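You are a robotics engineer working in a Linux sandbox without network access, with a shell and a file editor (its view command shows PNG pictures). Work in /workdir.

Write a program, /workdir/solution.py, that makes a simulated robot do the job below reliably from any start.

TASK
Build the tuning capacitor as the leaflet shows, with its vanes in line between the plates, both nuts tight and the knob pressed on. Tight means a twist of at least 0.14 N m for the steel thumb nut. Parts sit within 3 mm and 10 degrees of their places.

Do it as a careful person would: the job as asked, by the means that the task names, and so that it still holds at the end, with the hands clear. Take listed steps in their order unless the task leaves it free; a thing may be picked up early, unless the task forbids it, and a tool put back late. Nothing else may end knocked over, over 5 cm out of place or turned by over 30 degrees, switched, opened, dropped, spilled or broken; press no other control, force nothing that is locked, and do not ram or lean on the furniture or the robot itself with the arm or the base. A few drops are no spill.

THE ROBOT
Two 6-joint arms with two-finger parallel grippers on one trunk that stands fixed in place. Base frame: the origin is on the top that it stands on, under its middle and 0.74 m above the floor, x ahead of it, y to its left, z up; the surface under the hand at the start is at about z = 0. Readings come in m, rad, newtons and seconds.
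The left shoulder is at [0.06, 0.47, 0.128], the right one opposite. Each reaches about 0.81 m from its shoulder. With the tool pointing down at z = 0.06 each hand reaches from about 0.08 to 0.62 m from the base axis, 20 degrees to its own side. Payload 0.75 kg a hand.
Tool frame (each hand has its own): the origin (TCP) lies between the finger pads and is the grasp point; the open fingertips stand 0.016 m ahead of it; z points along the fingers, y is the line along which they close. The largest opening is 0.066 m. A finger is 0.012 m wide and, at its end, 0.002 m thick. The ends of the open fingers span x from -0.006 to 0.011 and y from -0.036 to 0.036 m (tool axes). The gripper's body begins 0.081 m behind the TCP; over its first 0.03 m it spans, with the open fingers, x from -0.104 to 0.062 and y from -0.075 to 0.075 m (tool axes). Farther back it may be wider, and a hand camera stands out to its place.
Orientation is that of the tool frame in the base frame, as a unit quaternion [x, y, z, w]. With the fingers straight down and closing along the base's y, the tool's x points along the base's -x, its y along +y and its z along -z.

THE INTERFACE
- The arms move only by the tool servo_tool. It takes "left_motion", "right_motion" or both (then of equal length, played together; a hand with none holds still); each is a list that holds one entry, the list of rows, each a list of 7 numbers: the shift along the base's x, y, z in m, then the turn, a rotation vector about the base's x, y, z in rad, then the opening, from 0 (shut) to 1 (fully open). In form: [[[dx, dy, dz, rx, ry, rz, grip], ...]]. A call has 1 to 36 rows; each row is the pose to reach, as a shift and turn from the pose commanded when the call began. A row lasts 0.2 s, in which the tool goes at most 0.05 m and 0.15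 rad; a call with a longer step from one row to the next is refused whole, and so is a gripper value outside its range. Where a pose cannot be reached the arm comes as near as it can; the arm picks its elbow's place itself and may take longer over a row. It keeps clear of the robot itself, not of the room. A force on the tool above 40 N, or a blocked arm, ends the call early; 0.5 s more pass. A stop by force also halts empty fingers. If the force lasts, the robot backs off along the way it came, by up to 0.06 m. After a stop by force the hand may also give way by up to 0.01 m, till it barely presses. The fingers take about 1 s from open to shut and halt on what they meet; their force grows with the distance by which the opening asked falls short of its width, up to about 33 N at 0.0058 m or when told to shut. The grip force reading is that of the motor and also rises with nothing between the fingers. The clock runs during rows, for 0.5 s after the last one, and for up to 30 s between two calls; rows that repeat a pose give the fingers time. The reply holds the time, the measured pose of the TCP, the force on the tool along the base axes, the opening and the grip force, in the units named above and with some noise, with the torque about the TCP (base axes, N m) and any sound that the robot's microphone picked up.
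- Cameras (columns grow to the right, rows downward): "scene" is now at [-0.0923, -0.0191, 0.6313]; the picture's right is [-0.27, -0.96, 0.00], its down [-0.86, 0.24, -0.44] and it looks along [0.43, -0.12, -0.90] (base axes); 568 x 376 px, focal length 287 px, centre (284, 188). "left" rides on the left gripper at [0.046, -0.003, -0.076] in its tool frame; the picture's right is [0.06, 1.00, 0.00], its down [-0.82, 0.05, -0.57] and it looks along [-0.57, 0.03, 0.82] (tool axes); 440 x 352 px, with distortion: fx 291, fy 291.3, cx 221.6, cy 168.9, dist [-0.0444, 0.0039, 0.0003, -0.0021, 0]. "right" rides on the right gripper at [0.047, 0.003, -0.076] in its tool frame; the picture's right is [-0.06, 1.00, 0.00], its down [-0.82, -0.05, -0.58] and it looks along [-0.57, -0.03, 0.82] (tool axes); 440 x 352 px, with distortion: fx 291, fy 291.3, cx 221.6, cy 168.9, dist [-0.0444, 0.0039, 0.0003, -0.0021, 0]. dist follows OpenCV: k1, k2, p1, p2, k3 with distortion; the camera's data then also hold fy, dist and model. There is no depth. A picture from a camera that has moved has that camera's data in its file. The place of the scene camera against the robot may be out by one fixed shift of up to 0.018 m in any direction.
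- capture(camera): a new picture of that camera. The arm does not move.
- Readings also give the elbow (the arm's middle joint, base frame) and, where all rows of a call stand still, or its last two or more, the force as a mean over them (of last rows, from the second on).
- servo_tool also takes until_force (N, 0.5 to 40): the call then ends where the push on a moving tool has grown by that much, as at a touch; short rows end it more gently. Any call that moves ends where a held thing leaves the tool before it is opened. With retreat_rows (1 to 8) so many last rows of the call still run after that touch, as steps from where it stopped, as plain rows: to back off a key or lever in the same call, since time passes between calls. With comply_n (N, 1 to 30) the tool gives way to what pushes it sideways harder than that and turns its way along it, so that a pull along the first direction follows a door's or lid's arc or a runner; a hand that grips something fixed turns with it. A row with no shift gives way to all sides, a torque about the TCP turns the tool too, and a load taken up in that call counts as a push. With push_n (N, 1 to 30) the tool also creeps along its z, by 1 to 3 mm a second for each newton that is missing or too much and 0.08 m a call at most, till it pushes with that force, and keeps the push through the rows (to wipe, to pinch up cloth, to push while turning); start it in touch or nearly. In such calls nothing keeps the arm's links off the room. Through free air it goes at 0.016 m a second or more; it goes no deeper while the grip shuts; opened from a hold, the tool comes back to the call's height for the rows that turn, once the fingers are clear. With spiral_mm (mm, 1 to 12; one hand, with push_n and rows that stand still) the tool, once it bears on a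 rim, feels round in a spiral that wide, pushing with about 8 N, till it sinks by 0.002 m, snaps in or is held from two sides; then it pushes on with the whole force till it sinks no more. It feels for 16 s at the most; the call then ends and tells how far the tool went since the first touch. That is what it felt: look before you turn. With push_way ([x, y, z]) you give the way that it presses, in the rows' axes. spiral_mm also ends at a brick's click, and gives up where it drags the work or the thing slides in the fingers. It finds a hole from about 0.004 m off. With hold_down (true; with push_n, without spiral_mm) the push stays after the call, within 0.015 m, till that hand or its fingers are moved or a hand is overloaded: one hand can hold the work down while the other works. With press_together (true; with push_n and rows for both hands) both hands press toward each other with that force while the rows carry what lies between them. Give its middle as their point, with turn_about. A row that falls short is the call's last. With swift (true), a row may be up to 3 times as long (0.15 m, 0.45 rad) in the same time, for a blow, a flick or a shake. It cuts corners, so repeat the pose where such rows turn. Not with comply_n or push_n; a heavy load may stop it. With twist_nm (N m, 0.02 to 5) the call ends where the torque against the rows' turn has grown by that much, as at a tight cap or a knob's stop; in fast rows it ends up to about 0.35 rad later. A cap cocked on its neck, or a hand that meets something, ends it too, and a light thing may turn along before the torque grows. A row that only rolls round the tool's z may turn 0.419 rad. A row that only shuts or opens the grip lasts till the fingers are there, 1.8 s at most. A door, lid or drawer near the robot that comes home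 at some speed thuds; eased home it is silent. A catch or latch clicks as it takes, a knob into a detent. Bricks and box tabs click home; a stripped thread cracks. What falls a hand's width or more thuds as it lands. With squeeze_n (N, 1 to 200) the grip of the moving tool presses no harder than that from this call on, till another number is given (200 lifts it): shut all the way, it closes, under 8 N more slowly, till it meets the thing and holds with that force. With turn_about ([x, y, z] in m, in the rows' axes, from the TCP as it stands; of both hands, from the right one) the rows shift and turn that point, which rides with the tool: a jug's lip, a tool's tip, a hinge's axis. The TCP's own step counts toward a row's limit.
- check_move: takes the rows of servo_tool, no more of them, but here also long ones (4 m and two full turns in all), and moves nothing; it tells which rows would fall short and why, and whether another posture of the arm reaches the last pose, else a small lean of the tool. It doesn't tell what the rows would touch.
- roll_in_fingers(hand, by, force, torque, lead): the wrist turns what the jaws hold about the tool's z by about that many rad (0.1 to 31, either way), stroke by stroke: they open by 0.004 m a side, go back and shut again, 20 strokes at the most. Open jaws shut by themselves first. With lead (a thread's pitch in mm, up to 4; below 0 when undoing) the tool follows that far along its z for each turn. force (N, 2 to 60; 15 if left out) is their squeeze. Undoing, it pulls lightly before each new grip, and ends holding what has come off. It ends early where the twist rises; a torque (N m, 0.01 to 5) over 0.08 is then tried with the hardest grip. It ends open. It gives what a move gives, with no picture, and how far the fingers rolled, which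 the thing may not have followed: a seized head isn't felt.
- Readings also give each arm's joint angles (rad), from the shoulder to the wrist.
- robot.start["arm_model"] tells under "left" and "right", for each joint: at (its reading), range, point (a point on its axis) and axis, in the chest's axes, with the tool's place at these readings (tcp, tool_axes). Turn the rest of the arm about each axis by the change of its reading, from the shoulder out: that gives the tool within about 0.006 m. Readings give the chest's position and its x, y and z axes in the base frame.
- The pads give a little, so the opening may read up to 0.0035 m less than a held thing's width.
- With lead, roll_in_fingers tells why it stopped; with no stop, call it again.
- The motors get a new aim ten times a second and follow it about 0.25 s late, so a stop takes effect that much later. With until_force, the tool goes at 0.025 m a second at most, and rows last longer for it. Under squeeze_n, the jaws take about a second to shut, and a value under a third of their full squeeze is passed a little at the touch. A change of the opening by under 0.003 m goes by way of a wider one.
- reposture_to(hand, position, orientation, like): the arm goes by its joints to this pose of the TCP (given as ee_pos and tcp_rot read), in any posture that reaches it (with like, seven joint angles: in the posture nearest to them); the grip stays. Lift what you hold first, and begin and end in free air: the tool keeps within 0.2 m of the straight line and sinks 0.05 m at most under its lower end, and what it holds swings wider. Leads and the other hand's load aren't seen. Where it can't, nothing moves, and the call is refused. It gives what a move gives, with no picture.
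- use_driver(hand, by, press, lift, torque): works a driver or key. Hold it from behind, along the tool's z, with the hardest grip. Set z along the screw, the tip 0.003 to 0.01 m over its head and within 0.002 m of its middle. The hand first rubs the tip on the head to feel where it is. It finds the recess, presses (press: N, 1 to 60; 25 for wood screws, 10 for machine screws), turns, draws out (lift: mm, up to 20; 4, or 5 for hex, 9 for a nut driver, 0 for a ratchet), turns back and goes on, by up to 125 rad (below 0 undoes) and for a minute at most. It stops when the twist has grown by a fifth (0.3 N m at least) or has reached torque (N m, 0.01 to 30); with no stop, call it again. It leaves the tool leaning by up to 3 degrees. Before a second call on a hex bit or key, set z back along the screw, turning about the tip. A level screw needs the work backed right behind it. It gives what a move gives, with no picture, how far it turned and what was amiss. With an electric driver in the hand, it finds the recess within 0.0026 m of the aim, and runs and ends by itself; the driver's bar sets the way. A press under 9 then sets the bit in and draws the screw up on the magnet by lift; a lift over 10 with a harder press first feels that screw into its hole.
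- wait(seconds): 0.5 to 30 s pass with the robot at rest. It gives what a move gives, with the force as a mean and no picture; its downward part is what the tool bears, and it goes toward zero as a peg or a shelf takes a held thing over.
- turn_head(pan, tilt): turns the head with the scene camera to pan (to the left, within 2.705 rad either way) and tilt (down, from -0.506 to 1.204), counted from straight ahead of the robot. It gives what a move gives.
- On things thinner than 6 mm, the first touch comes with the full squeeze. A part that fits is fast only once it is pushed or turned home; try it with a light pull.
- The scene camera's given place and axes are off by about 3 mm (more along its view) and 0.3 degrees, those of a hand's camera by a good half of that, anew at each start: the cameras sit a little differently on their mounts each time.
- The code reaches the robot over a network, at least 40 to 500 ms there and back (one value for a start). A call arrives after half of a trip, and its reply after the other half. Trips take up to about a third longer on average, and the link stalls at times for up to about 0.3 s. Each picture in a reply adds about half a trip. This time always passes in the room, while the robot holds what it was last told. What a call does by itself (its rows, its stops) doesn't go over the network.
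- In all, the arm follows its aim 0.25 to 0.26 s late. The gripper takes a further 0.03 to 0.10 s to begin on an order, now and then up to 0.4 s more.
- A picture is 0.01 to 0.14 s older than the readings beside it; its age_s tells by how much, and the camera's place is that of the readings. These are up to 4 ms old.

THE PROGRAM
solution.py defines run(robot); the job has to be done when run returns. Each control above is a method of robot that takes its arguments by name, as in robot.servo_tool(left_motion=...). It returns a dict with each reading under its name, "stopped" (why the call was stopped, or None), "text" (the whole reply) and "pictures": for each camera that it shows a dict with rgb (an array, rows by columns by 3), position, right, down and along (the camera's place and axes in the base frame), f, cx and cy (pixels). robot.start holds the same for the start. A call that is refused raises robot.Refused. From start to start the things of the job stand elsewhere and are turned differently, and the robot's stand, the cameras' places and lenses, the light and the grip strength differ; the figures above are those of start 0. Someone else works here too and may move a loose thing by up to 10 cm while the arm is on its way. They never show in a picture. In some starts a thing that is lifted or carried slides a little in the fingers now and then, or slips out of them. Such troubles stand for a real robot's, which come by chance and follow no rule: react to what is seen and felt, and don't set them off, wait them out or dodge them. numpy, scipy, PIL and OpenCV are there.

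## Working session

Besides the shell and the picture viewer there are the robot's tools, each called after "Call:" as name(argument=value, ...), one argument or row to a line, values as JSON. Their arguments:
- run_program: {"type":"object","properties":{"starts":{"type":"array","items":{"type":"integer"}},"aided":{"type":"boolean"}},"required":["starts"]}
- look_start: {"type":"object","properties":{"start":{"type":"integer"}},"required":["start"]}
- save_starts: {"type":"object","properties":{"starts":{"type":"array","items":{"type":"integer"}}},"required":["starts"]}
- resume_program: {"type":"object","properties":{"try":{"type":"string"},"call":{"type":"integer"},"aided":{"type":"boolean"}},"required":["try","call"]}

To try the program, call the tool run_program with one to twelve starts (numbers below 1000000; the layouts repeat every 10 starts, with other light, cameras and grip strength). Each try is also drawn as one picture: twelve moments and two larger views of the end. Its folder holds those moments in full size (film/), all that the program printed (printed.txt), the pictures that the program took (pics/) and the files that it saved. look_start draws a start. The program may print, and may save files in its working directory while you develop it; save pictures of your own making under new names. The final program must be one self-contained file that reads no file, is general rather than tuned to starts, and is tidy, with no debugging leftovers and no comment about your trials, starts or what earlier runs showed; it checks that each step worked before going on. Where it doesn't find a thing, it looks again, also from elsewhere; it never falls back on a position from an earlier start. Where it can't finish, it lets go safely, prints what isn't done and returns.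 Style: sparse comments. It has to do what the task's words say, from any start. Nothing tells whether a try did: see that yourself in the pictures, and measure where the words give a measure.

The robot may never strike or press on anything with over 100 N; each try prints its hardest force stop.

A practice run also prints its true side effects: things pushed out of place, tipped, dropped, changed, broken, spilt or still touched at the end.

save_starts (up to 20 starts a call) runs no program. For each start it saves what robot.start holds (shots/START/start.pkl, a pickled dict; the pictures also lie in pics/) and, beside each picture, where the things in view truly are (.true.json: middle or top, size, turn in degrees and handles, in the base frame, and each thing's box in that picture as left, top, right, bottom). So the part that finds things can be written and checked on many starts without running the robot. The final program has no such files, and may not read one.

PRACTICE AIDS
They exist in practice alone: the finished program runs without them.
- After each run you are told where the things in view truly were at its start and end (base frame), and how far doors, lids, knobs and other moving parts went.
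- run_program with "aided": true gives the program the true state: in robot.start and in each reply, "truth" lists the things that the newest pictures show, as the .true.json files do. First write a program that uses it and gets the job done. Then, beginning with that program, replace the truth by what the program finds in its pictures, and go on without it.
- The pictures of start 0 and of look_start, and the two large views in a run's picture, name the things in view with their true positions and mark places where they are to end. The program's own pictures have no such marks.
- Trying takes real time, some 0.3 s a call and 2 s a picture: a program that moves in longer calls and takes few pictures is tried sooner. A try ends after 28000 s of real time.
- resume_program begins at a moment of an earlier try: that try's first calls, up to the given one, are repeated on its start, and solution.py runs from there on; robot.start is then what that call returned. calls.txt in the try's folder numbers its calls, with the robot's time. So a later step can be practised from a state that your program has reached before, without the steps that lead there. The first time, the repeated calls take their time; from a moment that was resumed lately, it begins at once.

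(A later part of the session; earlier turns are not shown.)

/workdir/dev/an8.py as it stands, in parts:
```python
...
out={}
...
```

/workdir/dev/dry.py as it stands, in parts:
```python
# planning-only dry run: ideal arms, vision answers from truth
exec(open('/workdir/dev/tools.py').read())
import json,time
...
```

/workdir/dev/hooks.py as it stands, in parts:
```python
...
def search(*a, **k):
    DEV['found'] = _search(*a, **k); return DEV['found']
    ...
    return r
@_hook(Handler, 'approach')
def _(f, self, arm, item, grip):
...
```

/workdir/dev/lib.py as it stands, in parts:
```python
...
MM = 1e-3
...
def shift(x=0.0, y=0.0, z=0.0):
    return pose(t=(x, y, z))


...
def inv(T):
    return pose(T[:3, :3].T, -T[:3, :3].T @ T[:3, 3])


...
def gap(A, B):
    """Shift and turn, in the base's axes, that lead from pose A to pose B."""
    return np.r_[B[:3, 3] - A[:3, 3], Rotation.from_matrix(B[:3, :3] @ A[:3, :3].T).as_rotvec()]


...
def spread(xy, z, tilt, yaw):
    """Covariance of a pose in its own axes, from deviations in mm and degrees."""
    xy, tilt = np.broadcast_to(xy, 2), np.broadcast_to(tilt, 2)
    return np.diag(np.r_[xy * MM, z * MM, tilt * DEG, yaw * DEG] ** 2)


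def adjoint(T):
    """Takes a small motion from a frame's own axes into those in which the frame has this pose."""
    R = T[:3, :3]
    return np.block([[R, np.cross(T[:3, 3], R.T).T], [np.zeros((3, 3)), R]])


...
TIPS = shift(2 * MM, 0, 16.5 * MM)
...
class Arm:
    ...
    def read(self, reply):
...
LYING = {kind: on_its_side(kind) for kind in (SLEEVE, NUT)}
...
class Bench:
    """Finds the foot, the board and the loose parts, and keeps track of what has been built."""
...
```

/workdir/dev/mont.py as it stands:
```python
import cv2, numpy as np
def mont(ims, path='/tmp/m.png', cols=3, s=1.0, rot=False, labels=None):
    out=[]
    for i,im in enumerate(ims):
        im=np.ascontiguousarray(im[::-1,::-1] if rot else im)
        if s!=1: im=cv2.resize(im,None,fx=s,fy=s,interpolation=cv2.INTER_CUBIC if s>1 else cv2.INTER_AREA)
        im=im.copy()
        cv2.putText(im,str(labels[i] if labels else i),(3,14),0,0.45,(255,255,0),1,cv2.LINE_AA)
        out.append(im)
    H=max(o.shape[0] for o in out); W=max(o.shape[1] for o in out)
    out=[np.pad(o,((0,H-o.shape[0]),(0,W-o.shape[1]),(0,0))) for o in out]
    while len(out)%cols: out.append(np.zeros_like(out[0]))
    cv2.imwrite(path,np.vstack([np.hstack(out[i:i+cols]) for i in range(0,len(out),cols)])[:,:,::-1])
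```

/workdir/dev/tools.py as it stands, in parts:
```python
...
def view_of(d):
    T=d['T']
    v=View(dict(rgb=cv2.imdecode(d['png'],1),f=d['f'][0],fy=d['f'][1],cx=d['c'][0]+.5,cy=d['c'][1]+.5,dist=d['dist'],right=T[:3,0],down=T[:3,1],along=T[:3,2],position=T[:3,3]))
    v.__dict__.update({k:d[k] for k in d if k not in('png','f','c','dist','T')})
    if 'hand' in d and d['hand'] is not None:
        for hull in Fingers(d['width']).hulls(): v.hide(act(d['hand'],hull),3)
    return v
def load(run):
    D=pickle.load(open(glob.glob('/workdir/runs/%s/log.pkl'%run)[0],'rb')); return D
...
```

```bash
cd /workdir; grep -v 'settle\|jaws\|cal v\|roll -5\|roll -4' runs/012_start2/printed.txt | cut -c1-150 | sed "s/('white end plat', //; s/('steel thumb nu', //" | head -130; for s in 0 1 2 3 4 5 6 7 8 9; do python3 -c "
import json;d=json.load(open('/workdir/shots/$s/pics/000_scene.true.json'));print($s,[ (t.get('centre'),t.get('yaw'),t.get('size')) for t in (d if isinstance(d,list) else d.get('things',d)) if 'leafl' in t['name']])"; done
```

```text
[2 1103s]    roll -3.81 -> q6 -2.498 aim -2.505 M [-0.25  0.06 -0.02] F [-2.8 -9.2  0.9] w 31.2 [206.64 -13.49 133.84]
[3 1103s]   INSPECT v0 0.71 n63 [-0.3   0.18  5.65  7.25 -7.31 -0.  ]
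[4 1103s]    TRUTH [[0.192, -0.063, 0.105], -90.0), [0.202, -0.008, 0.122], -114.0)]
[4 1103s]    foot [194.92 -67.3 ] -0.57
[9 1110s]    bear 10 F [ 1.2  1.6 12.2] M [-0.18  0.07  0.06] [206.8  -11.56 137.07]
[10 1118s]    roll 5.00 -> q6 2.494 aim 2.500 M [-0.4   0.04  0.07] F [ 3.6  9.1 18.1] w 19.3 [206.6  -10.98 135.67]
[11 1120s]    bear 0 F [ -5.9 -15.5  -7.5] M [ 0.46 -0.33  0.  ] [206.44 -11.05 135.91]
[14 1126s]   INSPECT v1 0.63 n63 [-0.33  0.33  5.24 10.6  -1.78 -0.  ]
[15 1126s]    TRUTH [[0.192, -0.063, 0.105], -90.0), [0.202, -0.008, 0.121], -46.0)]
[15 1126s]    foot [194.91 -67.32] -0.57
[19 1132s]    bear 10 F [ 4.6 15.1 18. ] M [-0.29  0.09 -0.02] [206.69 -11.65 135.42]
[20 1142s]    roll 4.99 -> q6 2.487 aim 2.498 M [-0.25  0.04  0.07] F [ 4.9 16.  16.3] w 19.3 [206.28 -10.14 134.15]
[21 1144s]    bear 0 F [-2.  -4.9 -2.4] M [ 0.46 -0.27 -0.02] [206.21 -10.12 134.22]
[24 1149s]   INSPECT v2 0.60 n63 [-0.3   0.27  4.75 12.17 -2.42 -0.  ]
[25 1149s]    TRUTH [[0.192, -0.063, 0.105], -90.0), [0.202, -0.008, 0.12], 42.0)]
[25 1149s]    foot [194.9  -67.35] -0.57
[29 1155s]    bear 10 F [ 3.6 12.4 16.7] M [-0.3   0.09  0.01] [206.19 -12.22 134.26]
[30 1166s]    roll 4.99 -> q6 2.492 aim 2.500 M [-0.24  0.08  0.06] F [ 3.1  6.6 13.2] w 20.3 [207.12 -12.35 133.06]
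[31 1168s]    bear 0 F [-1.1 -5.9 -9.4] M [ 0.44 -0.27  0.  ] [207.02 -12.17 133.19]
[34 1173s]   INSPECT v3 0.71 n63 [-0.17  0.28  4.22  6.1  -8.05 -0.  ]
[35 1173s]    TRUTH [[0.192, -0.064, 0.105], -90.0), [0.202, -0.008, 0.119], 119.0)]
[35 1173s]    foot [194.9  -67.36] -0.57
[37 1177s]    bear 10 F [ 1.3  1.9 12.6] M [-0.12  0.13  0.03] [207.02 -11.8  134.5 ]
[38 1188s]    roll 5.00 -> q6 2.498 aim 2.500 M [-0.31  0.03  0.05] F [ 4.5 13.8 16.7] w 20.3 [206.72 -11.58 132.86]
[39 1189s]    bear 0 F [-2.7 -4.3 -2.9] M [ 0.38 -0.34  0.01] [206.65 -11.56 132.93]
[42 1195s]   INSPECT v4 0.69 n47 [-0.04  0.14  2.59 -2.25 -1.19 -0.  ]
[43 1195s]    TRUTH [[0.192, -0.064, 0.105], -90.0), [0.202, -0.008, 0.119], -169.0)]
[43 1195s]    foot [194.89 -67.37] -0.57
[45 1198s]    bear 10 F [ 0.8  3.4 12.8] M [-0.17  0.1   0.  ] [206.77 -12.01 134.23]
[46 1209s]    roll 5.00 -> q6 2.494 aim 2.500 M [-0.19  0.04  0.04] F [ 4.3 10.5 15. ] w 19.6 [206.75 -11.48 132.71]
[47 1211s]    bear 0 F [-0.8 -4.9 -1.1] M [ 0.48 -0.36  0.  ] [206.61 -11.45 132.78]
[50 1216s]   INSPECT v5 0.71 n47 [-0.11  0.16  2.34 -0.42  0.58  0.  ]
[51 1216s]    TRUTH [[0.192, -0.064, 0.106], -90.0), [0.202, -0.008, 0.118], -92.0)]
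[51 1216s]    foot [194.89 -67.38] -0.57
[54 1221s]    bear 10 F [ 0.6  1.4 11.1] M [0.06 0.1  0.  ] [206.52 -12.12 132.31]
[55 1228s]    roll 4.98 -> q6 2.492 aim 2.500 M [ 0.31 -0.03  0.02] F [-0.9 -5.4  7.3] w 20.5 [206.52 -11.9  131.15]
[56 1230s]    bear 0 F [ -2.6 -10.4  -3.7] M [ 0.45 -0.28 -0.02] [206.42 -11.8  131.11]
[59 1235s]   INSPECT v6 0.70 n47 [ 0.01 -0.14  1.26 11.85  1.    0.  ]
[60 1235s]    TRUTH [[0.192, -0.064, 0.106], -90.0), [0.202, -0.009, 0.117], -15.0)]
[60 1235s]    foot [194.88 -67.4 ] -0.57
[62 1239s]    bear 10 F [ 0.2 -0.5  8.8] M [ 0.08  0.02 -0.04] [207.   -11.69 132.89]
[63 1249s]    roll 5.00 -> q6 2.492 aim 2.500 M [-0.32 -0.11  0.1 ] F [ 2.6  8.7 12.9] w 20.5 [206.55 -11.18 131.39]
[64 1251s]    bear 0 F [ -3.3 -10.7  -6.9] M [ 0.45 -0.38  0.  ] [206.27 -11.18 131.51]
[67 1257s]   INSPECT v7 0.74 n47 [-0.04 -0.07  0.35 14.08  3.09 -0.  ]
[68 1257s]    TRUTH [[0.192, -0.064, 0.106], -90.0), [0.202, -0.009, 0.116], 56.0)]
[68 1257s]    foot [194.88 -67.4 ] -0.57
[71 1261s]    bear 10 F [ 4.3  9.9 14.1] M [-0.21  0.09  0.01] [207.21 -11.78 130.3 ]
[72 1272s] !! servo_tool stopped in row 26 (right hand): the torque grew by the amount asked; the commanded pose is now the measured one []
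[72 1272s]    roll 4.98 -> q6 1.288 aim 1.288 M [ 0.14 -0.25 -0.13] F [-1.7 -2.4 -0.1] w 19.4 [205.38 -11.54 129.48]
[73 1272s]    TRUTH [[0.192, -0.064, 0.106], -90.0), [0.202, -0.009, 0.116], -157.0)]
[74 1274s]    bear 14 F [ 0.2 -2.8 15.8] M [ 0.28  0.06 -0.07] [205.52 -11.56 129.26]
[75 1275s]    roll 0.03 -> q6 1.304 aim 1.318 M [0.15 0.12 0.1 ] F [ 0.9 -2.8 16.1] w 19.4 [205.63 -11.59 129.26]
[76 1276s]    roll 0.03 -> q6 1.332 aim 1.348 M [0.14 0.1  0.15] F [-1.9 -3.2 15.4] w 19.4 [205.64 -11.59 129.19]
[77 1277s]    roll 0.03 -> q6 1.361 aim 1.378 M [0.18 0.11 0.1 ] F [-0.4 -3.1 14.8] w 19.4 [205.64 -11.58 129.19]
[78 1279s]    roll 0.03 -> q6 1.389 aim 1.408 M [0.19 0.09 0.08] F [-0.9 -3.6 14.9] w 19.4 [205.71 -11.32 129.31]
[79 1280s]    roll 0.03 -> q6 1.417 aim 1.438 M [0.24 0.12 0.15] F [-1.2 -3.6 14.6] w 19.4 [205.64 -11.54 129.28]
[80 1280s]    TRUTH [[0.192, -0.064, 0.106], -90.0), [0.202, -0.009, 0.116], -164.0)]
[81 1281s]    roll 0.03 -> q6 1.445 aim 1.468 M [0.25 0.06 0.13] F [-1.1 -3.1 14.4] w 19.4 [205.65 -11.53 129.28]
[82 1283s]    roll 0.03 -> q6 1.477 aim 1.498 M [0.24 0.11 0.12] F [-1.6 -3.6 14.8] w 19.4 [205.66 -11.52 129.28]
[83 1284s]    roll 0.03 -> q6 1.503 aim 1.528 M [0.21 0.04 0.16] F [-0.6 -3.3 16. ] w 19.4 [205.66 -11.52 129.21]
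[84 1285s]    roll 0.03 -> q6 1.541 aim 1.558 M [0.14 0.15 0.13] F [-0.7 -2.5 15.7] w 19.4 [205.78 -11.56 129.14]
[85 1287s]    roll 0.03 -> q6 1.567 aim 1.588 M [0.23 0.1  0.19] F [-1.2 -3.4 15.3] w 19.4 [205.79 -11.55 129.14]
[86 1287s]    TRUTH [[0.192, -0.064, 0.106], -90.0), [0.202, -0.009, 0.116], -172.0)]
[87 1288s]    roll 0.03 -> q6 1.592 aim 1.618 M [0.24 0.06 0.22] F [-0.5 -3.5 14.8] w 19.4 [205.79 -11.5  129.15]
[88 1289s]    roll 0.03 -> q6 1.627 aim 1.648 M [0.23 0.08 0.19] F [-1.6 -3.4 13.7] w 19.4 [205.59 -11.34 128.95]
[89 1290s]    roll 0.03 -> q6 1.660 aim 1.678 M [0.18 0.09 0.23] F [ 1.3 -2.4 14.8] w 19.4 [205.39 -11.27 128.95]
[90 1292s]    roll 0.03 -> q6 1.684 aim 1.708 M [0.19 0.02 0.21] F [-1.  -1.7 15.3] w 19.4 [205.5  -11.3  128.88]
[91 1293s]    roll 0.03 -> q6 1.717 aim 1.738 M [0.16 0.05 0.22] F [ 0.2 -2.3 15.8] w 19.4 [205.51 -11.31 128.81]
[92 1293s]    TRUTH [[0.192, -0.064, 0.106], -90.0), [0.202, -0.009, 0.116], -179.0)]
[93 1294s]    roll 0.03 -> q6 1.749 aim 1.768 M [ 0.47 -0.03  0.23] F [ -4.2 -11.9  11.1] w 19.6 [205.63 -11.33 128.82]
[94 1296s]    roll 0.03 -> q6 1.778 aim 1.798 M [ 0.52 -0.04  0.24] F [ -3.  -12.9  11.5] w 19.6 [205.72 -11.   128.6 ]
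[95 1297s]    roll 0.03 -> q6 1.806 aim 1.828 M [ 0.51 -0.06  0.21] F [ -2.8 -11.2  11.5] w 19.6 [205.43 -11.03 128.63]
[96 1298s]    roll 0.03 -> q6 1.834 aim 1.858 M [ 0.46 -0.04  0.25] F [ -3.9 -13.1  10.6] w 19.6 [205.43 -11.05 128.55]
[97 1299s]    roll 0.03 -> q6 1.864 aim 1.888 M [-0.17  0.13  0.22] F [ 3.6  8.8 21.1] w 19.6 [205.45 -11.1  128.14]
[98 1299s]    TRUTH [[0.192, -0.064, 0.106], -90.0), [0.202, -0.009, 0.116], 175.0)]
[99 1301s]    roll 0.03 -> q6 1.892 aim 1.918 M [-0.23  0.1   0.28] F [ 2.5  9.6 21.2] w 19.6 [205.55 -10.81 127.71]
[100 1302s]    roll 0.03 -> q6 1.918 aim 1.948 M [ 0.46 -0.02  0.28] F [-1.5 -7.8 12.4] w 19.6 [205.56 -10.8  127.71]
[101 1303s]    roll 0.03 -> q6 1.951 aim 1.978 M [ 0.41 -0.04  0.33] F [-1.7 -6.5 11.9] w 19.6 [205.62 -11.05 127.76]
[102 1305s]    roll 0.03 -> q6 1.981 aim 2.008 M [ 0.52 -0.05  0.34] F [-3.4 -9.4  9.7] w 19.7 [205.65 -10.89 127.82]
[103 1306s]    roll 0.03 -> q6 2.009 aim 2.038 M [ 0.49 -0.06  0.34] F [-2.7 -9.2  9.8] w 19.7 [205.65 -10.91 127.75]
[104 1306s]    TRUTH [[0.192, -0.064, 0.106], -90.0), [0.202, -0.009, 0.116], 168.0)]
[105 1307s]    roll 0.03 -> q6 2.047 aim 2.068 M [-0.19  0.14  0.28] F [ 1.9  9.5 21.2] w 19.9 [205.62 -10.77 127.37]
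[106 1309s]    roll 0.03 -> q6 2.070 aim 2.098 M [ 0.45 -0.09  0.29] F [-2.7 -9.8  9.5] w 20.0 [205.26 -10.58 127.1 ]
[107 1310s]    roll 0.03 -> q6 2.101 aim 2.128 M [ 0.47 -0.08  0.33] F [-2.5 -8.   9.6] w 20.0 [205.27 -10.4  127.1 ]
[108 1311s]    roll 0.03 -> q6 2.135 aim 2.158 M [0.11 0.06 0.37] F [ 0.   0.7 13.5] w 20.4 [205.2  -10.3  127.12]
[109 1312s]    roll 0.03 -> q6 2.168 aim 2.188 M [-0.1   0.06  0.34] F [ 1.4  2.4 16.4] w 20.5 [205.06 -10.19 127.13]
[110 1312s]    TRUTH [[0.191, -0.064, 0.106], -91.0), [0.202, -0.009, 0.116], 166.0)]
[111 1314s]    roll 0.03 -> q6 2.187 aim 2.218 M [ 0.16 -0.29  0.33] F [-1.2 -2.1 11.8] w 20.5 [204.94 -10.11 127.14]
[112 1315s]    roll 0.03 -> q6 2.225 aim 2.248 M [0.04 0.03 0.31] F [ 0.6  0.3 12.9] w 20.6 [204.86  -9.56 127.15]
[113 1316s]    roll 0.03 -> q6 2.250 aim 2.278 M [ 0.21 -0.36  0.33] F [-3.2 -1.9 11. ] w 20.6 [204.79  -9.46 127.17]
[114 1318s]    roll 0.03 -> q6 2.283 aim 2.308 M [0.11 0.02 0.25] F [ 0.3  2.1 13.4] w 20.7 [204.78  -9.26 126.85]
[115 1319s]    roll 0.03 -> q6 2.328 aim 2.338 M [-0.15  0.05  0.14] F [ 1.6  5.8 14.3] w 20.6 [204.79  -8.98 126.79]
[116 1319s]    TRUTH [[0.191, -0.064, 0.106], -91.0), [0.202, -0.009, 0.116], 164.0)]
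[117 1320s]    roll 0.03 -> q6 2.351 aim 2.368 M [-0.17 -0.15  0.24] F [ 0.4  7.4 14.7] w 20.2 [204.7   -8.65 126.97]
[118 1322s]    roll 0.03 -> q6 2.374 aim 2.398 M [ 0.5  -0.07  0.31] F [-2.1 -5.1  8.7] w 20.1 [204.7   -8.61 127.14]
[119 1323s]    roll 0.03 -> q6 2.400 aim 2.428 M [-0.25  0.14  0.36] F [ 2.6  9.6 16.6] w 20.1 [204.8   -8.55 127.16]
[120 1324s]    roll 0.03 -> q6 2.424 aim 2.458 M [0.34 0.   0.35] F [ 1.   2.5 10.7] w 20.1 [204.91  -8.48 126.9 ]
[121 1325s]    roll 0.03 -> q6 2.457 aim 2.488 M [0.33 0.02 0.46] F [ 0.2  0.8 11.1] w 20.1 [204.99  -8.5  126.83]
[122 1325s]    TRUTH [[0.191, -0.064, 0.106], -91.0), [0.202, -0.009, 0.116], 160.0)]
[123 1327s]    roll 0.03 -> q6 2.484 aim 2.518 M [0.24 0.02 0.44] F [ 0.9  3.  10.9] w 20.1 [205.11  -8.26 126.95]
[124 1328s]    roll 0.03 -> q6 2.512 aim 2.548 M [ 0.41 -0.24  0.51] F [ 0.4 -0.2 10. ] w 20.1 [205.19  -8.27 126.96]
[125 1330s] wait [0.41, -0.29, 0.3] 2.524
[126 1331s] wait [0.39, -0.31, 0.22] 2.529
[127 1333s] wait [0.4, -0.27, 0.2] 2.531
[128 1335s]    bear 0 F [-3.2 -8.4 -2.9] M [ 0.37  0.2  -0.19] [204.8   -8.17 127.04]
[130 1336s]   INSPECT v8 0.79 n47 [-0.37 -0.03  0.46  9.72 -3.82 -0.  ]
[131 1336s]    TRUTH [[0.191, -0.064, 0.106], -91.0), [0.202, -0.009, 0.116], 157.0)]
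[131 1336s]    foot [194.86 -67.42] -0.57
[135 1342s]    bear 14 F [-1.8 -5.5 12.9] M [ 0.37 -0.04 -0.02] [206.3  -11.37 131.45]
[136 1344s]    roll -0.01 -> q6 2.503 aim 2.493 M [ 0.33 -0.04 -0.22] F [-3.2 -7.8 10.9] w 21.1 [206.41 -11.4  131.45]
[137 1345s]    roll -0.01 -> q6 2.485 aim 2.478 M [ 0.34 -0.23 -0.15] F [-3.6 -7.9 10.4] w 21.1 [206.32 -11.5  131.33]
[138 1346s]    roll -0.01 -> q6 2.478 aim 2.463 M [ 0.36 -0.06 -0.2 ] F [-1.9 -6.6 11.9] w 21.1 [206.32 -11.49 131.33]
[139 1347s]    roll -0.01 -> q6 2.459 aim 2.448 M [-0.12  0.11 -0.15] F [ 0.1  3.9 16.2] w 21.1 [206.24 -11.49 131.25]
[140 1349s]    roll -0.01 -> q6 2.445 aim 2.433 M [ 0.35 -0.03 -0.18] F [-2.5 -6.3 11.6] w 21.1 [206.34 -11.47 130.91]
[141 1350s]    roll -0.01 -> q6 2.429 aim 2.418 M [ 0.32  0.   -0.15] F [-2.4 -5.4 12.4] w 21.1 [206.57 -11.54 130.7 ]
[142 1350s]    TRUTH [[0.191, -0.064, 0.106], -90.0), [0.202, -0.009, 0.116], 158.0)]
[143 1351s]    roll -0.01 -> q6 2.407 aim 2.403 M [ 0.03 -0.14 -0.12] F [-0.6  0.6 14.8] w 21.1 [206.45 -11.74 130.67]
[144 1353s]    roll -0.01 -> q6 2.398 aim 2.388 M [-0.05  0.07 -0.1 ] F [ 0.1  3.1 16.5] w 21.1 [206.44 -11.74 130.6 ]
[145 1354s]    roll -0.01 -> q6 2.381 aim 2.373 M [ 0.34 -0.03 -0.13] F [-2.2 -6.2 11.8] w 21.1 [206.44 -11.8  130.52]
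[146 1355s]    roll -0.01 -> q6 2.361 aim 2.358 M [ 0.38  0.   -0.09] F [-1.2 -2.6 11.7] w 20.5 [206.1  -11.8  130.14]
[147 1356s]    roll -0.01 -> q6 2.351 aim 2.343 M [-0.06  0.06 -0.08] F [ 1.1  3.3 15. ] w 20.5 [206.18 -11.73 129.8 ]
[148 1358s]    roll -0.01 -> q6 2.327 aim 2.328 M [ 0.05 -0.15 -0.08] F [-0.2  1.1 14.4] w 20.4 [206.12 -11.78 129.65]
[149 1358s]    TRUTH [[0.192, -0.064, 0.106], -90.0), [0.202, -0.009, 0.116], 159.0)]
[150 1359s]    roll -0.01 -> q6 2.314 aim 2.313 M [ 0.37 -0.05 -0.05] F [-3.8 -9.1 10.2] w 20.4 [206.1  -12.02 129.62]
[151 1360s]    roll -0.01 -> q6 2.300 aim 2.298 M [-0.29  0.16 -0.05] F [ 2.1  7.9 19.8] w 20.4 [206.3  -11.83 129.51]
[152 1362s]    roll -0.01 -> q6 2.274 aim 2.283 M [-0.36 -0.03  0.07] F [ 2.4  5.1 18. ] w 20.2 [206.05 -11.73 129.44]
[153 1363s]    roll -0.01 -> q6 2.269 aim 2.268 M [ 0.36 -0.01  0.  ] F [-2.6 -8.5 10.3] w 20.2 [206.08 -11.76 129.37]
[154 1364s]    roll -0.01 -> q6 2.246 aim 2.253 M [-0.26  0.19  0.05] F [ 1.   6.6 17.9] w 19.9 [206.06 -11.51 129.19]
[155 1366s]    roll -0.01 -> q6 2.239 aim 2.238 M [ 0.34 -0.05  0.05] F [-2.8 -8.8 10.9] w 19.9 [205.99 -11.73 129.16]
[156 1366s]    TRUTH [[0.192, -0.064, 0.106], -90.0), [0.202, -0.009, 0.116], 159.0)]
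0 []
1 []
2 []
3 []
4 []
5 []
6 []
7 []
8 [([0.505, -0.091, 0.133], -93.0, [0.42, 0.193, 0.265])]
9 []
```

```bash
cd /workdir
python3 - <<'E'
import cv2, glob, numpy as np
ims=[]
for s in range(10):
    fs=sorted(glob.glob('/workdir/runs/011_start%d/film/*.png'%s))
    a,b=[cv2.imread(f) for f in (fs[1],fs[-1])]
    g=[cv2.cvtColor(x,cv2.COLOR_BGR2GRAY) for x in (a,b)]
    im=np.dstack([g[0],g[0],g[1]])[0:170,190:450].copy(); cv2.putText(im,str(s),(3,16),0,.6,(0,255,0),2); ims.append(im)
cv2.imwrite('/tmp/m.png',np.vstack([np.hstack(ims[:5]),np.hstack(ims[5:])]))
E
for s in 0 1 2 9; do awk '/STEP [0-9]* vane/{v=1} /STEP [0-9]* (sleeve|plate)/{v=0} v&&/INSPECT/' runs/011_start$s/printed.txt | grep -v None | cut -c1-100; done
```

```text
[171 268s]   INSPECT v51 0.73 n78 [-0.37  0.26  0.29  3.9  28.07  0.29]
[368 522s]   INSPECT v100 0.77 n72 [ 0.02  0.01  0.08 -1.44 34.5   5.55]
[563 772s]   INSPECT v148 0.76 n84 [ 0.05 -0.03  0.44 -2.25 28.32 -2.73]
[176 305s]   INSPECT v49 0.81 n78 [-0.13  0.15  0.38  1.6  11.39  4.68]
[374 601s]   INSPECT v100 0.92 n72 [ 0.29  0.13  0.23  0.45 19.39 -1.77]
[559 860s]   INSPECT v146 0.82 n84 [-0.    0.18  0.61 -0.57 50.23 -1.51]
[173 250s]   INSPECT v49 0.91 n77 [-0.09 -0.02  0.36  0.65 16.74 -1.68]
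[404 566s]   INSPECT v109 0.92 n78 [-0.05 -0.    0.47 -0.63 15.85  0.54]
[584 772s]   INSPECT v155 0.79 n83 [ 0.23 -0.05  0.31 -3.3  33.32  9.22]
[181 320s]   INSPECT v51 0.81 n78 [-0.3  -0.09 -0.5  -3.39 25.29 -0.6 ]
[372 607s]   INSPECT v100 0.83 n78 [-0.15 -0.23  0.03  2.06 26.95 -4.36]
[557 885s]   INSPECT v146 0.75 n85 [-0.14  0.13  0.14 -6.06 47.39  0.61]
```

View /tmp/m.png

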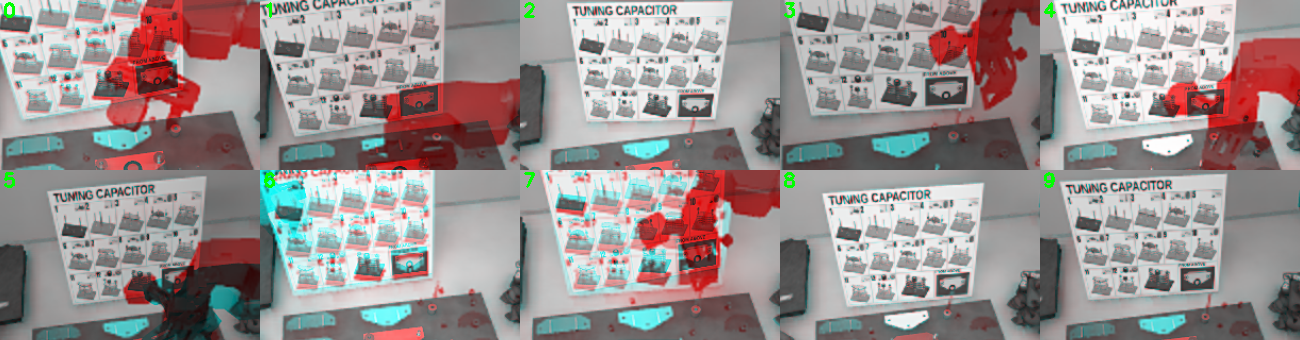

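```bash
cd /workdir && cat > dev/events.py <<'E'
"""python3 dev/events.py 011 [starts] -> unusual events of a run"""
import sys, re, glob, numpy as np
run = sys.argv[1]
for f in sorted(glob.glob('/workdir/runs/%s_start*/printed.txt' % run), key=lambda f: int(re.findall(r'start(\d+)', f)[0])):
    s = re.findall(r'start(\d+)', f)[0]
    if len(sys.argv) > 2 and s not in sys.argv[2:]: continue
    print('==', s); step = ''; n = 0
    for l in open(f):
        l = l.rstrip(); out = None
        nums = lambda t: np.array([float(x) for x in re.findall(r'-?\d+\.?\d*(?:e-?\d+)?', t)])
        if 'STEP' in l: step = l.split('STEP')[1].strip(); n = 0
        elif ' held v' in l:
            by = nums(re.findall(r'by \[(.*?)\]', l)[0]); sc = float(l.split(' held ')[1].split()[1])
            if np.abs(by[:3]).max() > 2.5 or np.abs(by[3:]).max() > 80 or sc < 0.42: out = l.split(' at ')[0] + ' by ' + str(by.round())
        elif 'approach' in l:
            if l.endswith('None'): out = l
            else:
                a = nums(re.findall(r'\[(.*?)\]', l)[1]); b = nums(re.findall(r'array\(\[(.*?)\]', l)[0])
                if np.linalg.norm(a[:2] - b[:2]) > 12 or 'lying' in l: out = re.sub(r'np.float\d+|array', '', l)
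        elif 'refine' in l and float(l.split('refine ')[1].split()[1]) < 0.5: out = l[:60]
        elif ' jaws ' in l and float(l.split('jaws ')[1].split()[0]) < 5: out = l
        elif '!!' in l and 'torque grew' not in l or 'RELAY' in l or 'NOTE' in l: out = l
        elif not l.startswith(('[', ' ', '--', 'real')) and l: out = l
        if out:
            n += 1
            if n <= 6: print('  %-9s' % step, re.sub(r' +', ' ', out)[:135])
E
python3 dev/events.py 011
```

```text
== 0
  7 sleeve  [395 560s] held v105 0.70 w12.2 by [ -1. -0. 4. 10. -24. -0.]
  12 sleeve [635 873s] held v164 0.63 w11.9 by [ -0. -0. -0. -1. -363. -0.]
  14 sleeve [721 982s] held v184 0.60 w12.1 by [ -0. 0. -0. 7. -353. -0.]
  14 sleeve [730 995s] held v187 0.89 w12.1 by [ -3. -0. -1. 4. -38. 1.]
  17 nut    [834 1119s] refine v212 0.00 n63 [101.16 4.3 8.85] by
  17 nut    [863 1155s] held v217 0.63 w20.7 by [ -0. 0. -4. 4. -341. -1.]
  18 nut    [931 1273s] approach v225 right [ 489.09 -184.48 -0.04] ('lying nut', (0.55), ([ 478.57, -185.12, -0.02]), 19)
  18 nut    [935 1279s] refine v226 0.27 n30 [ 478.57 -185.12 -0.02]
  18 nut    [1037 1471s] !! servo_tool stopped in row 1 (right hand): the held thing left the tool; the commanded pose is now the measured one []
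  18 nut    [1037 1471s] jaws 0.0 force 25.8
  19 knob   [1101 1553s] !! servo_tool None ['heard: snap']
== 1
  3 sleeve  [184 323s] refine v51 0.00 n70 [ 364.38 -163.78 8.77] b
  14 sleeve [689 1050s] approach v179 right [ 398. -326.55 0. ] ('lying sleeve', (0.91), ([ 396.24, -326.05, -0.45]), -170)
  14 sleeve [700 1068s] RELAY right lying sleeve lean 0
  14 sleeve [711 1089s] approach v183 right [ 281.64 -194.26 9. ] ('lying sleeve', (0.89), ([ 281.66, -194.97, 8.29]), 161)
  14 sleeve [722 1108s] RELAY right lying sleeve lean -22
  14 sleeve [755 1164s] held v191 0.68 w12.1 by [-1. -0. 3. -1. 49. 0.]
  15 sleeve [796 1232s] held v202 0.72 w12.9 by [-1. -0. 3. -1. 48. 0.]
  19 knob   [1113 1779s] !! servo_tool None ['heard: snap']
== 2
  6 vane    [342 461s] !! servo_tool stopped in row 9 (right hand): the held thing left the tool; the commanded pose is now the measured one []
  6 vane    the vane slipped out of the fingers
  19 knob   [1112 1461s] !! servo_tool None ['heard: snap']
== 3
  3 sleeve  [208 301s] held v60 0.61 w11.9 by [-1. 0. 3. 3. 6. -0.]
  7 sleeve  [395 537s] held v106 0.63 w12.8 by [ 0. 0. -2. -13. -338. 11.]
  11 sleeve [626 809s] held v166 0.72 w12.2 by [ -10. -0. 8. 6. -375. 0.]
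  11 sleeve [628 811s] held v167 0.88 w12.2 by [ 2. 0. -6. -2. -170. -2.]
  11 sleeve [630 813s] held v168 0.84 w12.2 by [ 5. -0. -4. -7. 156. -3.]
  15 sleeve [783 1026s] approach v204 right [ 387.91 -254.73 0. ] ('sleeve', (0.88), ([ 375.38, -252.06, 0.17]), 0)
  15 sleeve [791 1053s] approach v206 right [ 387.56 -254.48 0. ] ('sleeve', (0.88), ([ 375.5 , -252.06, 0.22]), 0)
  15 sleeve no sleeve could be picked up
  15 sleeve [839 1168s] approach v219 right [ 387.56 -254.62 0. ] ('sleeve', (0.89), ([ 375.84, -252.01, 0.24]), 0)
  15 sleeve no sleeve could be picked up
  15 sleeve [878 1251s] approach v229 left [183.11 171.58 9. ] None
  18 nut    the foot is not where it was
  18 nut    [1280 1900s] held v318 0.57 w21.0 by [ -1. 0. -4. -1. -360. -0.]
  18 nut    [1318 1948s] jaws 0.1 force 0.1
  18 nut    [1320 1950s] jaws 0.0 force 25.6
  19 knob   the foot is not where it was
  19 knob   [1410 2078s] approach v351 right [ 108.67 -138.81 9.15] ('knob', (0.85), ([ 91.84, -115.93, 9.08]), 0)
  19 knob   the foot is not where it was
  19 knob   [1463 2152s] approach v364 right [ 108.04 -139.18 9.11] ('knob', (0.82), ([ 91.7 , -116.19, 9.32]), 0)
  19 knob   the foot is not where it was
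  19 knob   [1515 2222s] approach v377 right [ 107.54 -139.6 9.1 ] ('knob', (0.77), ([ 91.76, -116.95, 8.9 ]), 0)
  ', 20 - len(self.todo), seat.kind.name); checkpoint(self); f(self, seat); dump() <run_path>.Trouble: the knob is not in its place
== 4
  1 plate   the plate slipped out of the fingers
  3 sleeve  [236 385s] held v66 0.67 w12.6 by [ -2. -0. 4. 2. -364. 0.]
  5 plate   [312 487s] RELAY left plate lean 0
  5 plate   there is no room to set the plate down
  5 plate   [350 575s] RELAY left plate lean 0
  5 plate   there is no room to set the plate down
  5 plate   [387 657s] RELAY left plate lean 0
  5 plate   there is no room to set the plate down
  ', 20 - len(self.todo), seat.kind.name); checkpoint(self); f(self, seat); dump() <run_path>.Trouble: the plate is not in its place
== 5
  15 sleeve [729 818s] approach v189 right [ 45.56 -269.43 0. ] ('lying sleeve', (0.88), ([ 45.82, -268.63, -0.65]), 0)
  15 sleeve [740 830s] RELAY right lying sleeve lean -35
  17 nut    [851 953s] held v217 0.18 w19.8 by [ 1. 0. 0. 1. -3. 0.]
  17 nut    [862 959s] held v218 0.21 w19.8 by [ 0. -0. 0. -0. -0. -0.]
  17 nut    [864 961s] held v219 0.21 w19.8 by [ 0. -0. 0. -0. -1. -0.]
  18 nut    [1072 1277s] !! servo_tool stopped in row 6 (right hand): the held thing left the tool; the commanded pose is now the measured one []
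  18 nut    [1075 1281s] jaws 0.2 force 22.8
  18 nut    [1113 1330s] jaws 0.1 force 24.2
  18 nut    the nut could not be taken hold of
  18 nut    [1129 1352s] jaws 0.0 force 24.7
  18 nut    the nut could not be taken hold of
  ', 20 - len(self.todo), seat.kind.name); checkpoint(self); f(self, seat); dump() <run_path>.Trouble: the nut is not in its place
== 6
  3 sleeve  [217 299s] held v57 0.73 w12.3 by [-1. 0. 3. 3. 41. 0.]
  7 sleeve  [413 527s] held v109 0.71 w12.8 by [-2. -0. 6. -9. 61. -1.]
  11 sleeve [602 743s] held v155 0.62 w12.0 by [-1. -0. 3. -3. 30. -0.]
  12 sleeve [615 761s] approach v159 right [ 404.36 -238.88 0. ] ('lying sleeve', (0.89), ([ 403.05, -241.29, -0.53]), 176)
  12 sleeve [626 776s] RELAY right lying sleeve lean -35
  12 sleeve [672 847s] held v169 0.81 w12.7 by [ -8. 0. 6. -6. -364. 0.]
  12 sleeve [674 849s] held v170 0.84 w11.9 by [ 3. -0. -6. 4. -45. 2.]
  14 sleeve [741 927s] refine v188 0.47 n70 [ 48.15 -139.57 -0.59] 
  15 sleeve [837 1050s] held v209 0.80 w12.9 by [ -6. -0. -2. -5. -424. -0.]
  15 sleeve [839 1052s] held v210 0.83 w12.9 by [ 4. 0. -1. -3. 100. -2.]
  18 nut    [1007 1283s] jaws 0.1 force 25.8
  18 nut    [1014 1299s] approach v241 right [ 493.18 -161.82 0.51] ('lying nut', (0.61), ([ 497.98, -193.4 , 0.11]), -179)
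  18 nut    [1018 1305s] refine v242 0.39 n63 [ 497.98 -193.4 0.11
  18 nut    [1025 1324s] approach v243 left [490.83 149.21 0.23] ('lying nut', (0.65), ([506.85, 176.16, 0.04]), 82)
  18 nut    the left arm cannot reach [0.52 0.17 0.17]
  18 nut    Traceback (most recent call last):
  ', 20 - len(self.todo), seat.kind.name); checkpoint(self); f(self, seat); dump() <run_path>.Trouble: the left arm cannot reach [0.52 0.17 0.17]
== 7
  11 sleeve [584 721s] approach v150 right [401.53 -36.94 0. ] ('lying sleeve', (0.86), ([400.99, -38.03, -0.32]), -169)
  11 sleeve [598 738s] RELAY right lying sleeve lean -22
  14 sleeve [777 957s] held v193 0.68 w12.1 by [-1. 0. 3. 3. 21. -0.]
  15 sleeve [805 1003s] RELAY left sleeve lean 0
  15 sleeve [860 1057s] RELAY left sleeve lean 0
  15 sleeve there is no room to set the sleeve down
  17 nut    [1021 1277s] refine v233 0.09 n63 [110.9 14.88 6.99] b
  18 nut    [1154 1476s] approach v253 right [ 458.9 -229.49 -0.01] ('lying nut', (0.67), ([ 452.02, -240.14, 0.33]), 93)
  18 nut    [1158 1482s] refine v254 0.00 n63 [ 452.02 -240.14 0.33
  18 nut    [1166 1498s] approach v256 right [ 350.32 -204.53 9.18] ('lying nut', (0.6), ([ 377.17, -179.39, 0.08]), -1)
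  18 nut    [1170 1503s] refine v257 0.34 n29 [ 377.17 -179.39 0.08
  18 nut    [1196 1535s] approach v260 right [ 351.05 -204.42 9.1 ] ('lying nut', (0.57), ([ 375.5 , -184.14, 0.04]), 0)
  18 nut    [1200 1540s] refine v261 0.37 n29 [ 375.5 -184.14 0.04
  ', 20 - len(self.todo), seat.kind.name); checkpoint(self); f(self, seat); dump() <run_path>.Trouble: the nut is not in its place
== 8
  1 plate   [112 228s] held v32 0.78 w41.5 by [ 0. -0. 3. 7. 71. 1.]
  4 sleeve  [246 438s] held v68 0.76 w12.6 by [-1. 0. 3. 2. 51. 0.]
  8 sleeve  [426 728s] held v114 0.67 w12.7 by [ -6. -1. 1. -3. -387. -0.]
  8 sleeve  [435 743s] held v118 0.76 w12.0 by [ -1. 0. -1. 2. -132. 1.]
  8 sleeve  [439 749s] held v120 0.75 w11.9 by [ 3. -0. -0. 0. 16. 1.]
  11 sleeve [583 972s] held v159 0.77 w12.0 by [ -6. 0. 1. -0. -390. 0.]
  12 sleeve [605 1007s] !! servo_tool stopped in row 10 (right hand): the arm was blocked (upper arm on something outside); the commanded pose is n
  12 sleeve the right arm was stopped: stopped in row 10 (right hand): the arm was blocked (upper arm on something outside); the commanded pose is 
  12 sleeve [660 1114s] held v176 0.62 w12.2 by [-1. -0. 3. 1. 15. -0.]
  14 sleeve [724 1206s] !! servo_tool stopped in row 10 (right hand): the arm was blocked (upper arm on something outside); the commanded pose is n
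  14 sleeve the right arm was stopped: stopped in row 10 (right hand): the arm was blocked (upper arm on something outside); the commanded pose is 
  14 sleeve [742 1250s] approach v194 left [ 97.56 174.81 9. ] None
  14 sleeve [758 1269s] !! servo_tool stopped in row 10 (right hand): the arm was blocked (upper arm on something outside); the commanded pose is n
  14 sleeve the right arm was stopped: stopped in row 10 (right hand): the arm was blocked (upper arm on something outside); the commanded pose is 
  14 sleeve [787 1323s] !! servo_tool stopped in row 10 (right hand): the arm was blocked (upper arm on something outside); the commanded pose is n
  ', 20 - len(self.todo), seat.kind.name); checkpoint(self); f(self, seat); dump() <run_path>.Trouble: the sleeve is not in its place
== 9
  14 sleeve [733 1138s] held v186 0.68 w12.6 by [ -7. -0. -0. 1. -413. 0.]
  14 sleeve [735 1141s] held v187 0.82 w12.1 by [ 1. 0. -2. 0. -116. -1.]
  15 sleeve [776 1198s] held v196 0.65 w12.8 by [ -6. -0. -3. 3. -406. 0.]
  15 sleeve [778 1201s] held v197 0.80 w12.2 by [ -0. -0. 0. 4. -127. 2.]
  19 knob   [1085 1736s] !! servo_tool None ['heard: snap']
  19 knob   the knob does not go home
  19 knob   [1091 1748s] !! servo_tool None ['heard: pop']
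  19 knob   [1146 1842s] !! servo_tool None ['heard: snap']
```

```bash
cd /workdir && cat > dev/heldcrops.py <<'E'
exec(open('/workdir/dev/tools.py').read())
def crops(spec, s=2.4, half=53, cols=5, label='held', gamma=.7, marks=True):
    ims=[]
    for run,ids in spec:
        L=load(run)
        for i in ids:
            d=L['views'][i]; im=(255*(cv2.imdecode(d['png'],1)/255.)**gamma).astype(np.uint8)
            F=[f for f in d['fits'] if f['label']==label][-1]; c=F['uv'].mean(0)
            im=cv2.resize(im,None,fx=s,fy=s,interpolation=cv2.INTER_CUBIC); H=int(half*s)
            for p in F['uv'] if marks else (): cv2.circle(im,tuple(int(x) for x in np.rint((p+.5)*s-.5)),1,(255,0,255),-1)
            im=np.pad(im,((H,H),(H,H),(0,0))); x,y=(c*s).astype(int); im=im[y:y+2*H,x:x+2*H].copy()
            cv2.putText(im,'%s %d %.2f'%(run[-2:],i,F['score']),(5,16),0,.5,(255,255,0),1); ims.append(im)
    ims+=[ims[0]*0]*(-len(ims)%cols)
    cv2.imwrite('/tmp/m.png',np.vstack([np.hstack(ims[k:k+cols]) for k in range(0,len(ims),cols)])[...,::-1])
E
python3 - <<'E'
exec(open('/workdir/dev/heldcrops.py').read())
crops([('011_start0',[163,164,165,216,217]),('011_start3',[164,165,166,167,168]),('011_start6',[108,109,207,209]),('011_start5',[217])])
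E
```

```text
(no output)
```

View /tmp/m.png

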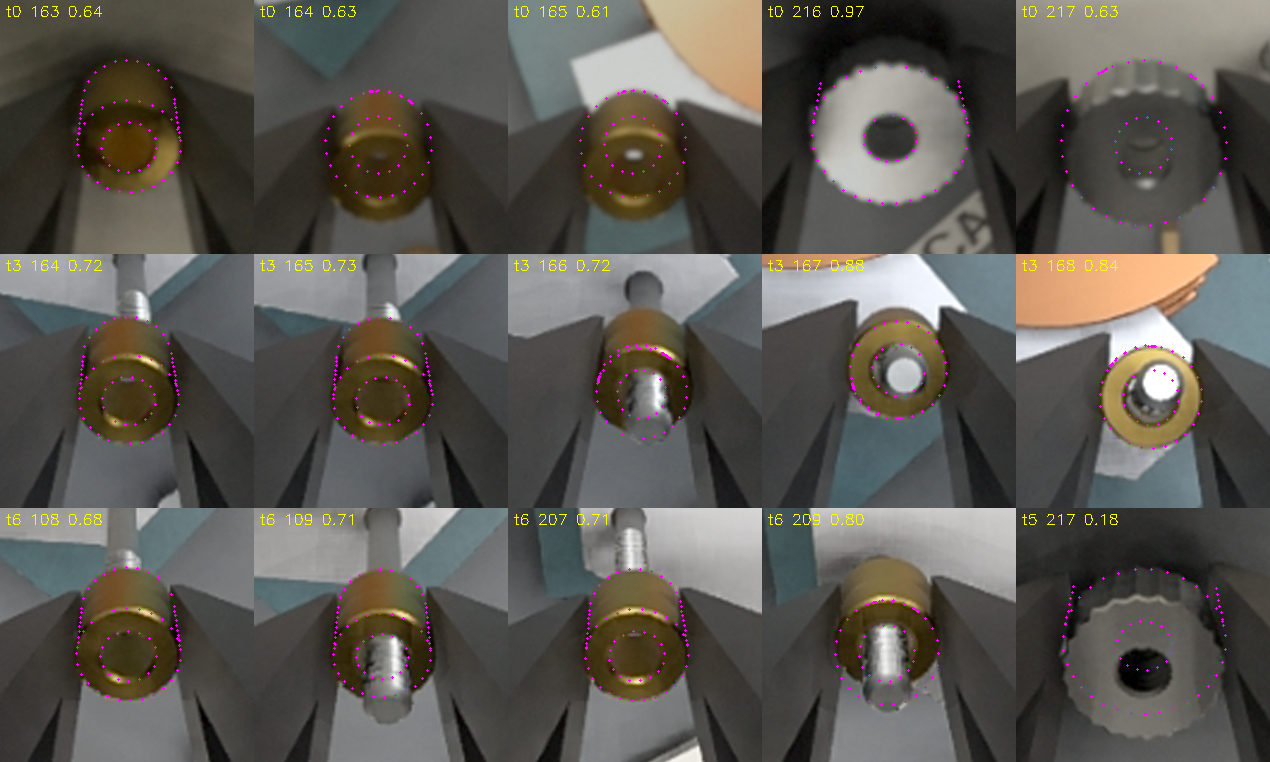

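```bash
cd /workdir && cat > dev/heldseq.py <<'E'
exec(open('/workdir/dev/tools.py').read())
import re
KN={k.name:k for k in Bench.KINDS+list(LYING.values())}
def sequences(run):
    """lists of (view id, line) from each closing of the jaws on"""
    seqs=[]; last=''
    for l in open('/workdir/runs/%s/printed.txt'%run):
        if ' held v' in l:
            i=int(re.findall(r'held v(\d+)',l)[0]); foot=[float(x) for x in re.findall(r'in foot \[(.*?)\]',l)[0].split()]
            if ' jaws ' in last: seqs.append([])
            if seqs: seqs[-1].append((i,foot))
        if 'check' not in l: last=l
    return seqs
E
python3 - <<'E'
exec(open('/workdir/dev/heldseq.py').read())
# image shift of the held part between the first picture and the first one after the carry
for s in range(10):
    run='011_start%d'%s; L=load(run); out=[]
    for q in sequences(run):
        if len(q)<2: continue
        d0,d1=L['views'][q[0][0]],L['views'][q[1][0]]; kind=KN[d0['tag']]
        T0=[f for f in d0['fits'] if f['label']=='held'][0]
        v=view_of(d1); hand=d1['hand']; held=inv(hand)@T0['T']
        if abs(held[2,2])<.9: continue
        pads=inv(held)@TIPS@shift(z=-4*MM); cov=adjoint(pads)@spread((.5,.3),4,(.5,3),1)@adjoint(pads).T
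        f=search(v,kind.model,T0['T'],cov,20); g=gap(held@pads,inv(hand)@f.T@pads)*1e3
        if abs(g[2])>.9 or abs(g[4])>30 or abs(g[0])>.9 or f.score<.5: out.append('  v%d %s %.2f->%.2f %s'%(q[1][0],kind.name,T0['score'],f.score,g.round(1)))
    print(run,len(sequences(run))); print('\n'.join(out))
E
```

```text
011_start0 20
  v43 vane 0.67->0.61 [ 0.  -0.1  0.5  3.1 51.2 -4.4]
  v56 sleeve 0.52->0.73 [-0.4 -0.3  0.8 -4.1 38.7 -0. ]
  v68 sleeve 0.83->0.51 [-0.6 -0.   1.  -0.4 26.9  0.2]
  v105 sleeve 0.77->0.63 [-0.4 -0.2  2.3 -0.7 22.3 -0.5]
  v118 sleeve 0.63->0.51 [-0.4 -0.2 -0.1 -0.3 39.6 -0.2]
  v141 vane 0.68->0.62 [-0.   0.   0.5  0.1 65.7  2.7]
  v153 sleeve 0.50->0.52 [ -0.3   0.1   1.3   0.3 -37.3   0.3]
  v164 sleeve 0.64->0.58 [-0.5 -0.2  0.9  0.2 43.7  0. ]
  v184 sleeve 0.56->0.49 [-0.1  0.  -0.7 -0.4 32.  -0.1]
  v195 sleeve 0.53->0.57 [-0.6  0.   0.6  0.6 40.7  0.1]
  v217 nut 0.97->0.56 [-0.1 -0.   0.3  0.1 35.5  0.4]
  v232 nut 0.97->0.68 [-0.2 -0.   0.7 -0.1 58.4  0. ]
011_start1 22
  v56 sleeve 0.63->0.67 [-0.3  0.   1.  -1.  32.2 -0.2]
  v68 sleeve 0.92->0.70 [-0.5  0.   0.8 -0.1 40.1 -0.1]
  v105 sleeve 0.72->0.81 [-0.4  0.   0.8  1.  38.2  0. ]
  v116 sleeve 0.66->0.67 [-0.3 -0.3  0.5 -0.8 41.9 -0.3]
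  v191 sleeve 0.74->0.59 [-0.4 -0.   0.4  0.6 35.4  0.1]
  v202 sleeve 0.73->0.63 [-0.3 -0.1  0.3  0.5 33.7  0.2]
  v222 nut 0.84->0.56 [-0.1 -0.2  0.4 -0.5 35.3  1.7]
011_start2 21
  v66 sleeve 0.69->0.73 [-0.3 -0.1  0.4 -2.  37.9 -0.1]
  v125 sleeve 0.67->0.73 [-0.3 -0.2  0.1 -0.6 31.7  0.3]
  v160 sleeve 0.68->0.74 [-0.4  0.   1.  -0.8 18.4 -0.2]
  v202 sleeve 0.71->0.65 [-0.4 -0.   0.8  0.5 30.   0. ]
  v223 nut 0.61->0.73 [-0.1 -0.1 -0.4 -0.4 36.7  0.5]
  v239 nut 0.72->0.92 [-0.1 -0.1  0.1 -0.2 53.9  0.3]
011_start3 25
  v91 vane 0.79->0.78 [-0.  -0.1  0.4 -3.1 47.4  2.7]
  v103 sleeve 0.65->0.60 [ -0.2   0.1   1.    2.8 -29.4   0.1]
  v116 sleeve 0.64->0.63 [-0.2 -0.1 -0.6 -0.6 41.5 -0.1]
  v151 sleeve 0.62->0.67 [-0.5 -0.   1.4  0.4 29.2  0.1]
  v196 sleeve 0.63->0.71 [-0.6  0.   1.4 -0.3 44.6 -0.2]
  v268 sleeve 0.89->0.60 [-0.3 -0.1  0.1 -0.4 31.4  0.1]
  v304 nut 0.61->0.77 [-0.2 -0.2  0.1 -1.  37.   1. ]
011_start4 11
  v78 sleeve 0.82->0.76 [-0.6  0.1  1.  -0.3 31.1 -0.4]
011_start5 21
  v66 sleeve 0.67->0.69 [ 0.1 -0.3 -0.3 -1.  36.7  1.1]
  v115 sleeve 0.68->0.69 [-0.1 -0.2 -0.7 -0.2 33.5  0.7]
  v139 vane 0.78->0.83 [ 0.1  0.2  0.1  1.9 43.  -0.3]
  v151 sleeve 0.67->0.72 [-0.6  0.1  0.9  0.3 34.5 -0.4]
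  v162 sleeve 0.73->0.71 [-0.2 -0.2  0.2  0.7 32.   1.5]
  v197 sleeve 0.61->0.75 [-0.3 -0.1  0.4 -1.7 30.2  0.3]
  v218 nut 0.18->0.59 [-0.4 -0.1 -4.8  0.1 89.2  0.5]
  v251 nut 0.73->0.86 [-0.2 -0.   0.7 -0.9 31.3  0.1]
011_start6 19
  v69 sleeve 0.69->0.76 [-0.4 -0.1  0.5  0.7 33.1  0.1]
  v106 sleeve 0.83->0.76 [-0.5 -0.1  0.7  0.1 33.  -0.3]
  v191 sleeve 0.73->0.75 [-0.2  0.  -0.6  1.3 38.   0. ]
  v206 sleeve 0.77->0.72 [-0.6 -0.2  0.9  0.6 34.7 -0.2]
011_start7 26
  v57 sleeve 0.65->0.69 [-0.2 -0.   0.2  0.3 40.1 -0.1]
  v69 sleeve 0.72->0.74 [-0.4 -0.   0.2 -1.1 38.1 -0. ]
  v117 sleeve 0.82->0.74 [-0.3 -0.2  0.1 -1.  39.7  0.6]
  v158 sleeve 0.75->0.66 [-0.3  0.1  0.5 -0.1 37.8 -0.2]
  v169 sleeve 0.66->0.67 [-0.1 -0.2  0.2  1.1 33.5  0.3]
  v215 sleeve 0.81->0.64 [-0.5 -0.1  0.9 -0.8 44.6 -0. ]
  v348 nut 0.77->0.75 [-0.1 -0.   0.   0.6 45.7  0. ]
011_start8 14
  v54 sleeve 0.57->0.60 [-0.6 -0.1  1.4 -1.3 37.2  0. ]
  v66 sleeve 0.81->0.68 [-0.6 -0.   0.9 -1.  39.1 -0.1]
  v103 sleeve 0.69->0.63 [-0.4  0.1 -0.  -1.2 32.4  0.1]
  v114 sleeve 0.89->0.61 [-0.5 -0.1  1.1 -0.5 41.6 -0.1]
  v172 sleeve 0.79->0.62 [-0.4 -0.2  1.1  0.7 47.2 -0.3]
011_start9 21
  v56 sleeve 0.66->0.77 [-0.5 -0.   0.6 -0.8 34.6 -0. ]
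  v68 sleeve 0.58->0.70 [ -0.1  -0.    1.   -2.  -24.   -0.2]
  v151 sleeve 0.69->0.67 [-0.5 -0.   1.2 -0.5 27.3 -0.1]
  v162 sleeve 0.68->0.60 [-0.5 -0.1  1.3 -0.8  2.3  0.2]
  v193 sleeve 0.65->0.60 [-0.4  0.   1.  -0.2  5.1 -0.2]
  v213 nut 0.68->0.65 [-0.1 -0.1 -0.3 -1.  45.1  0.6]
```

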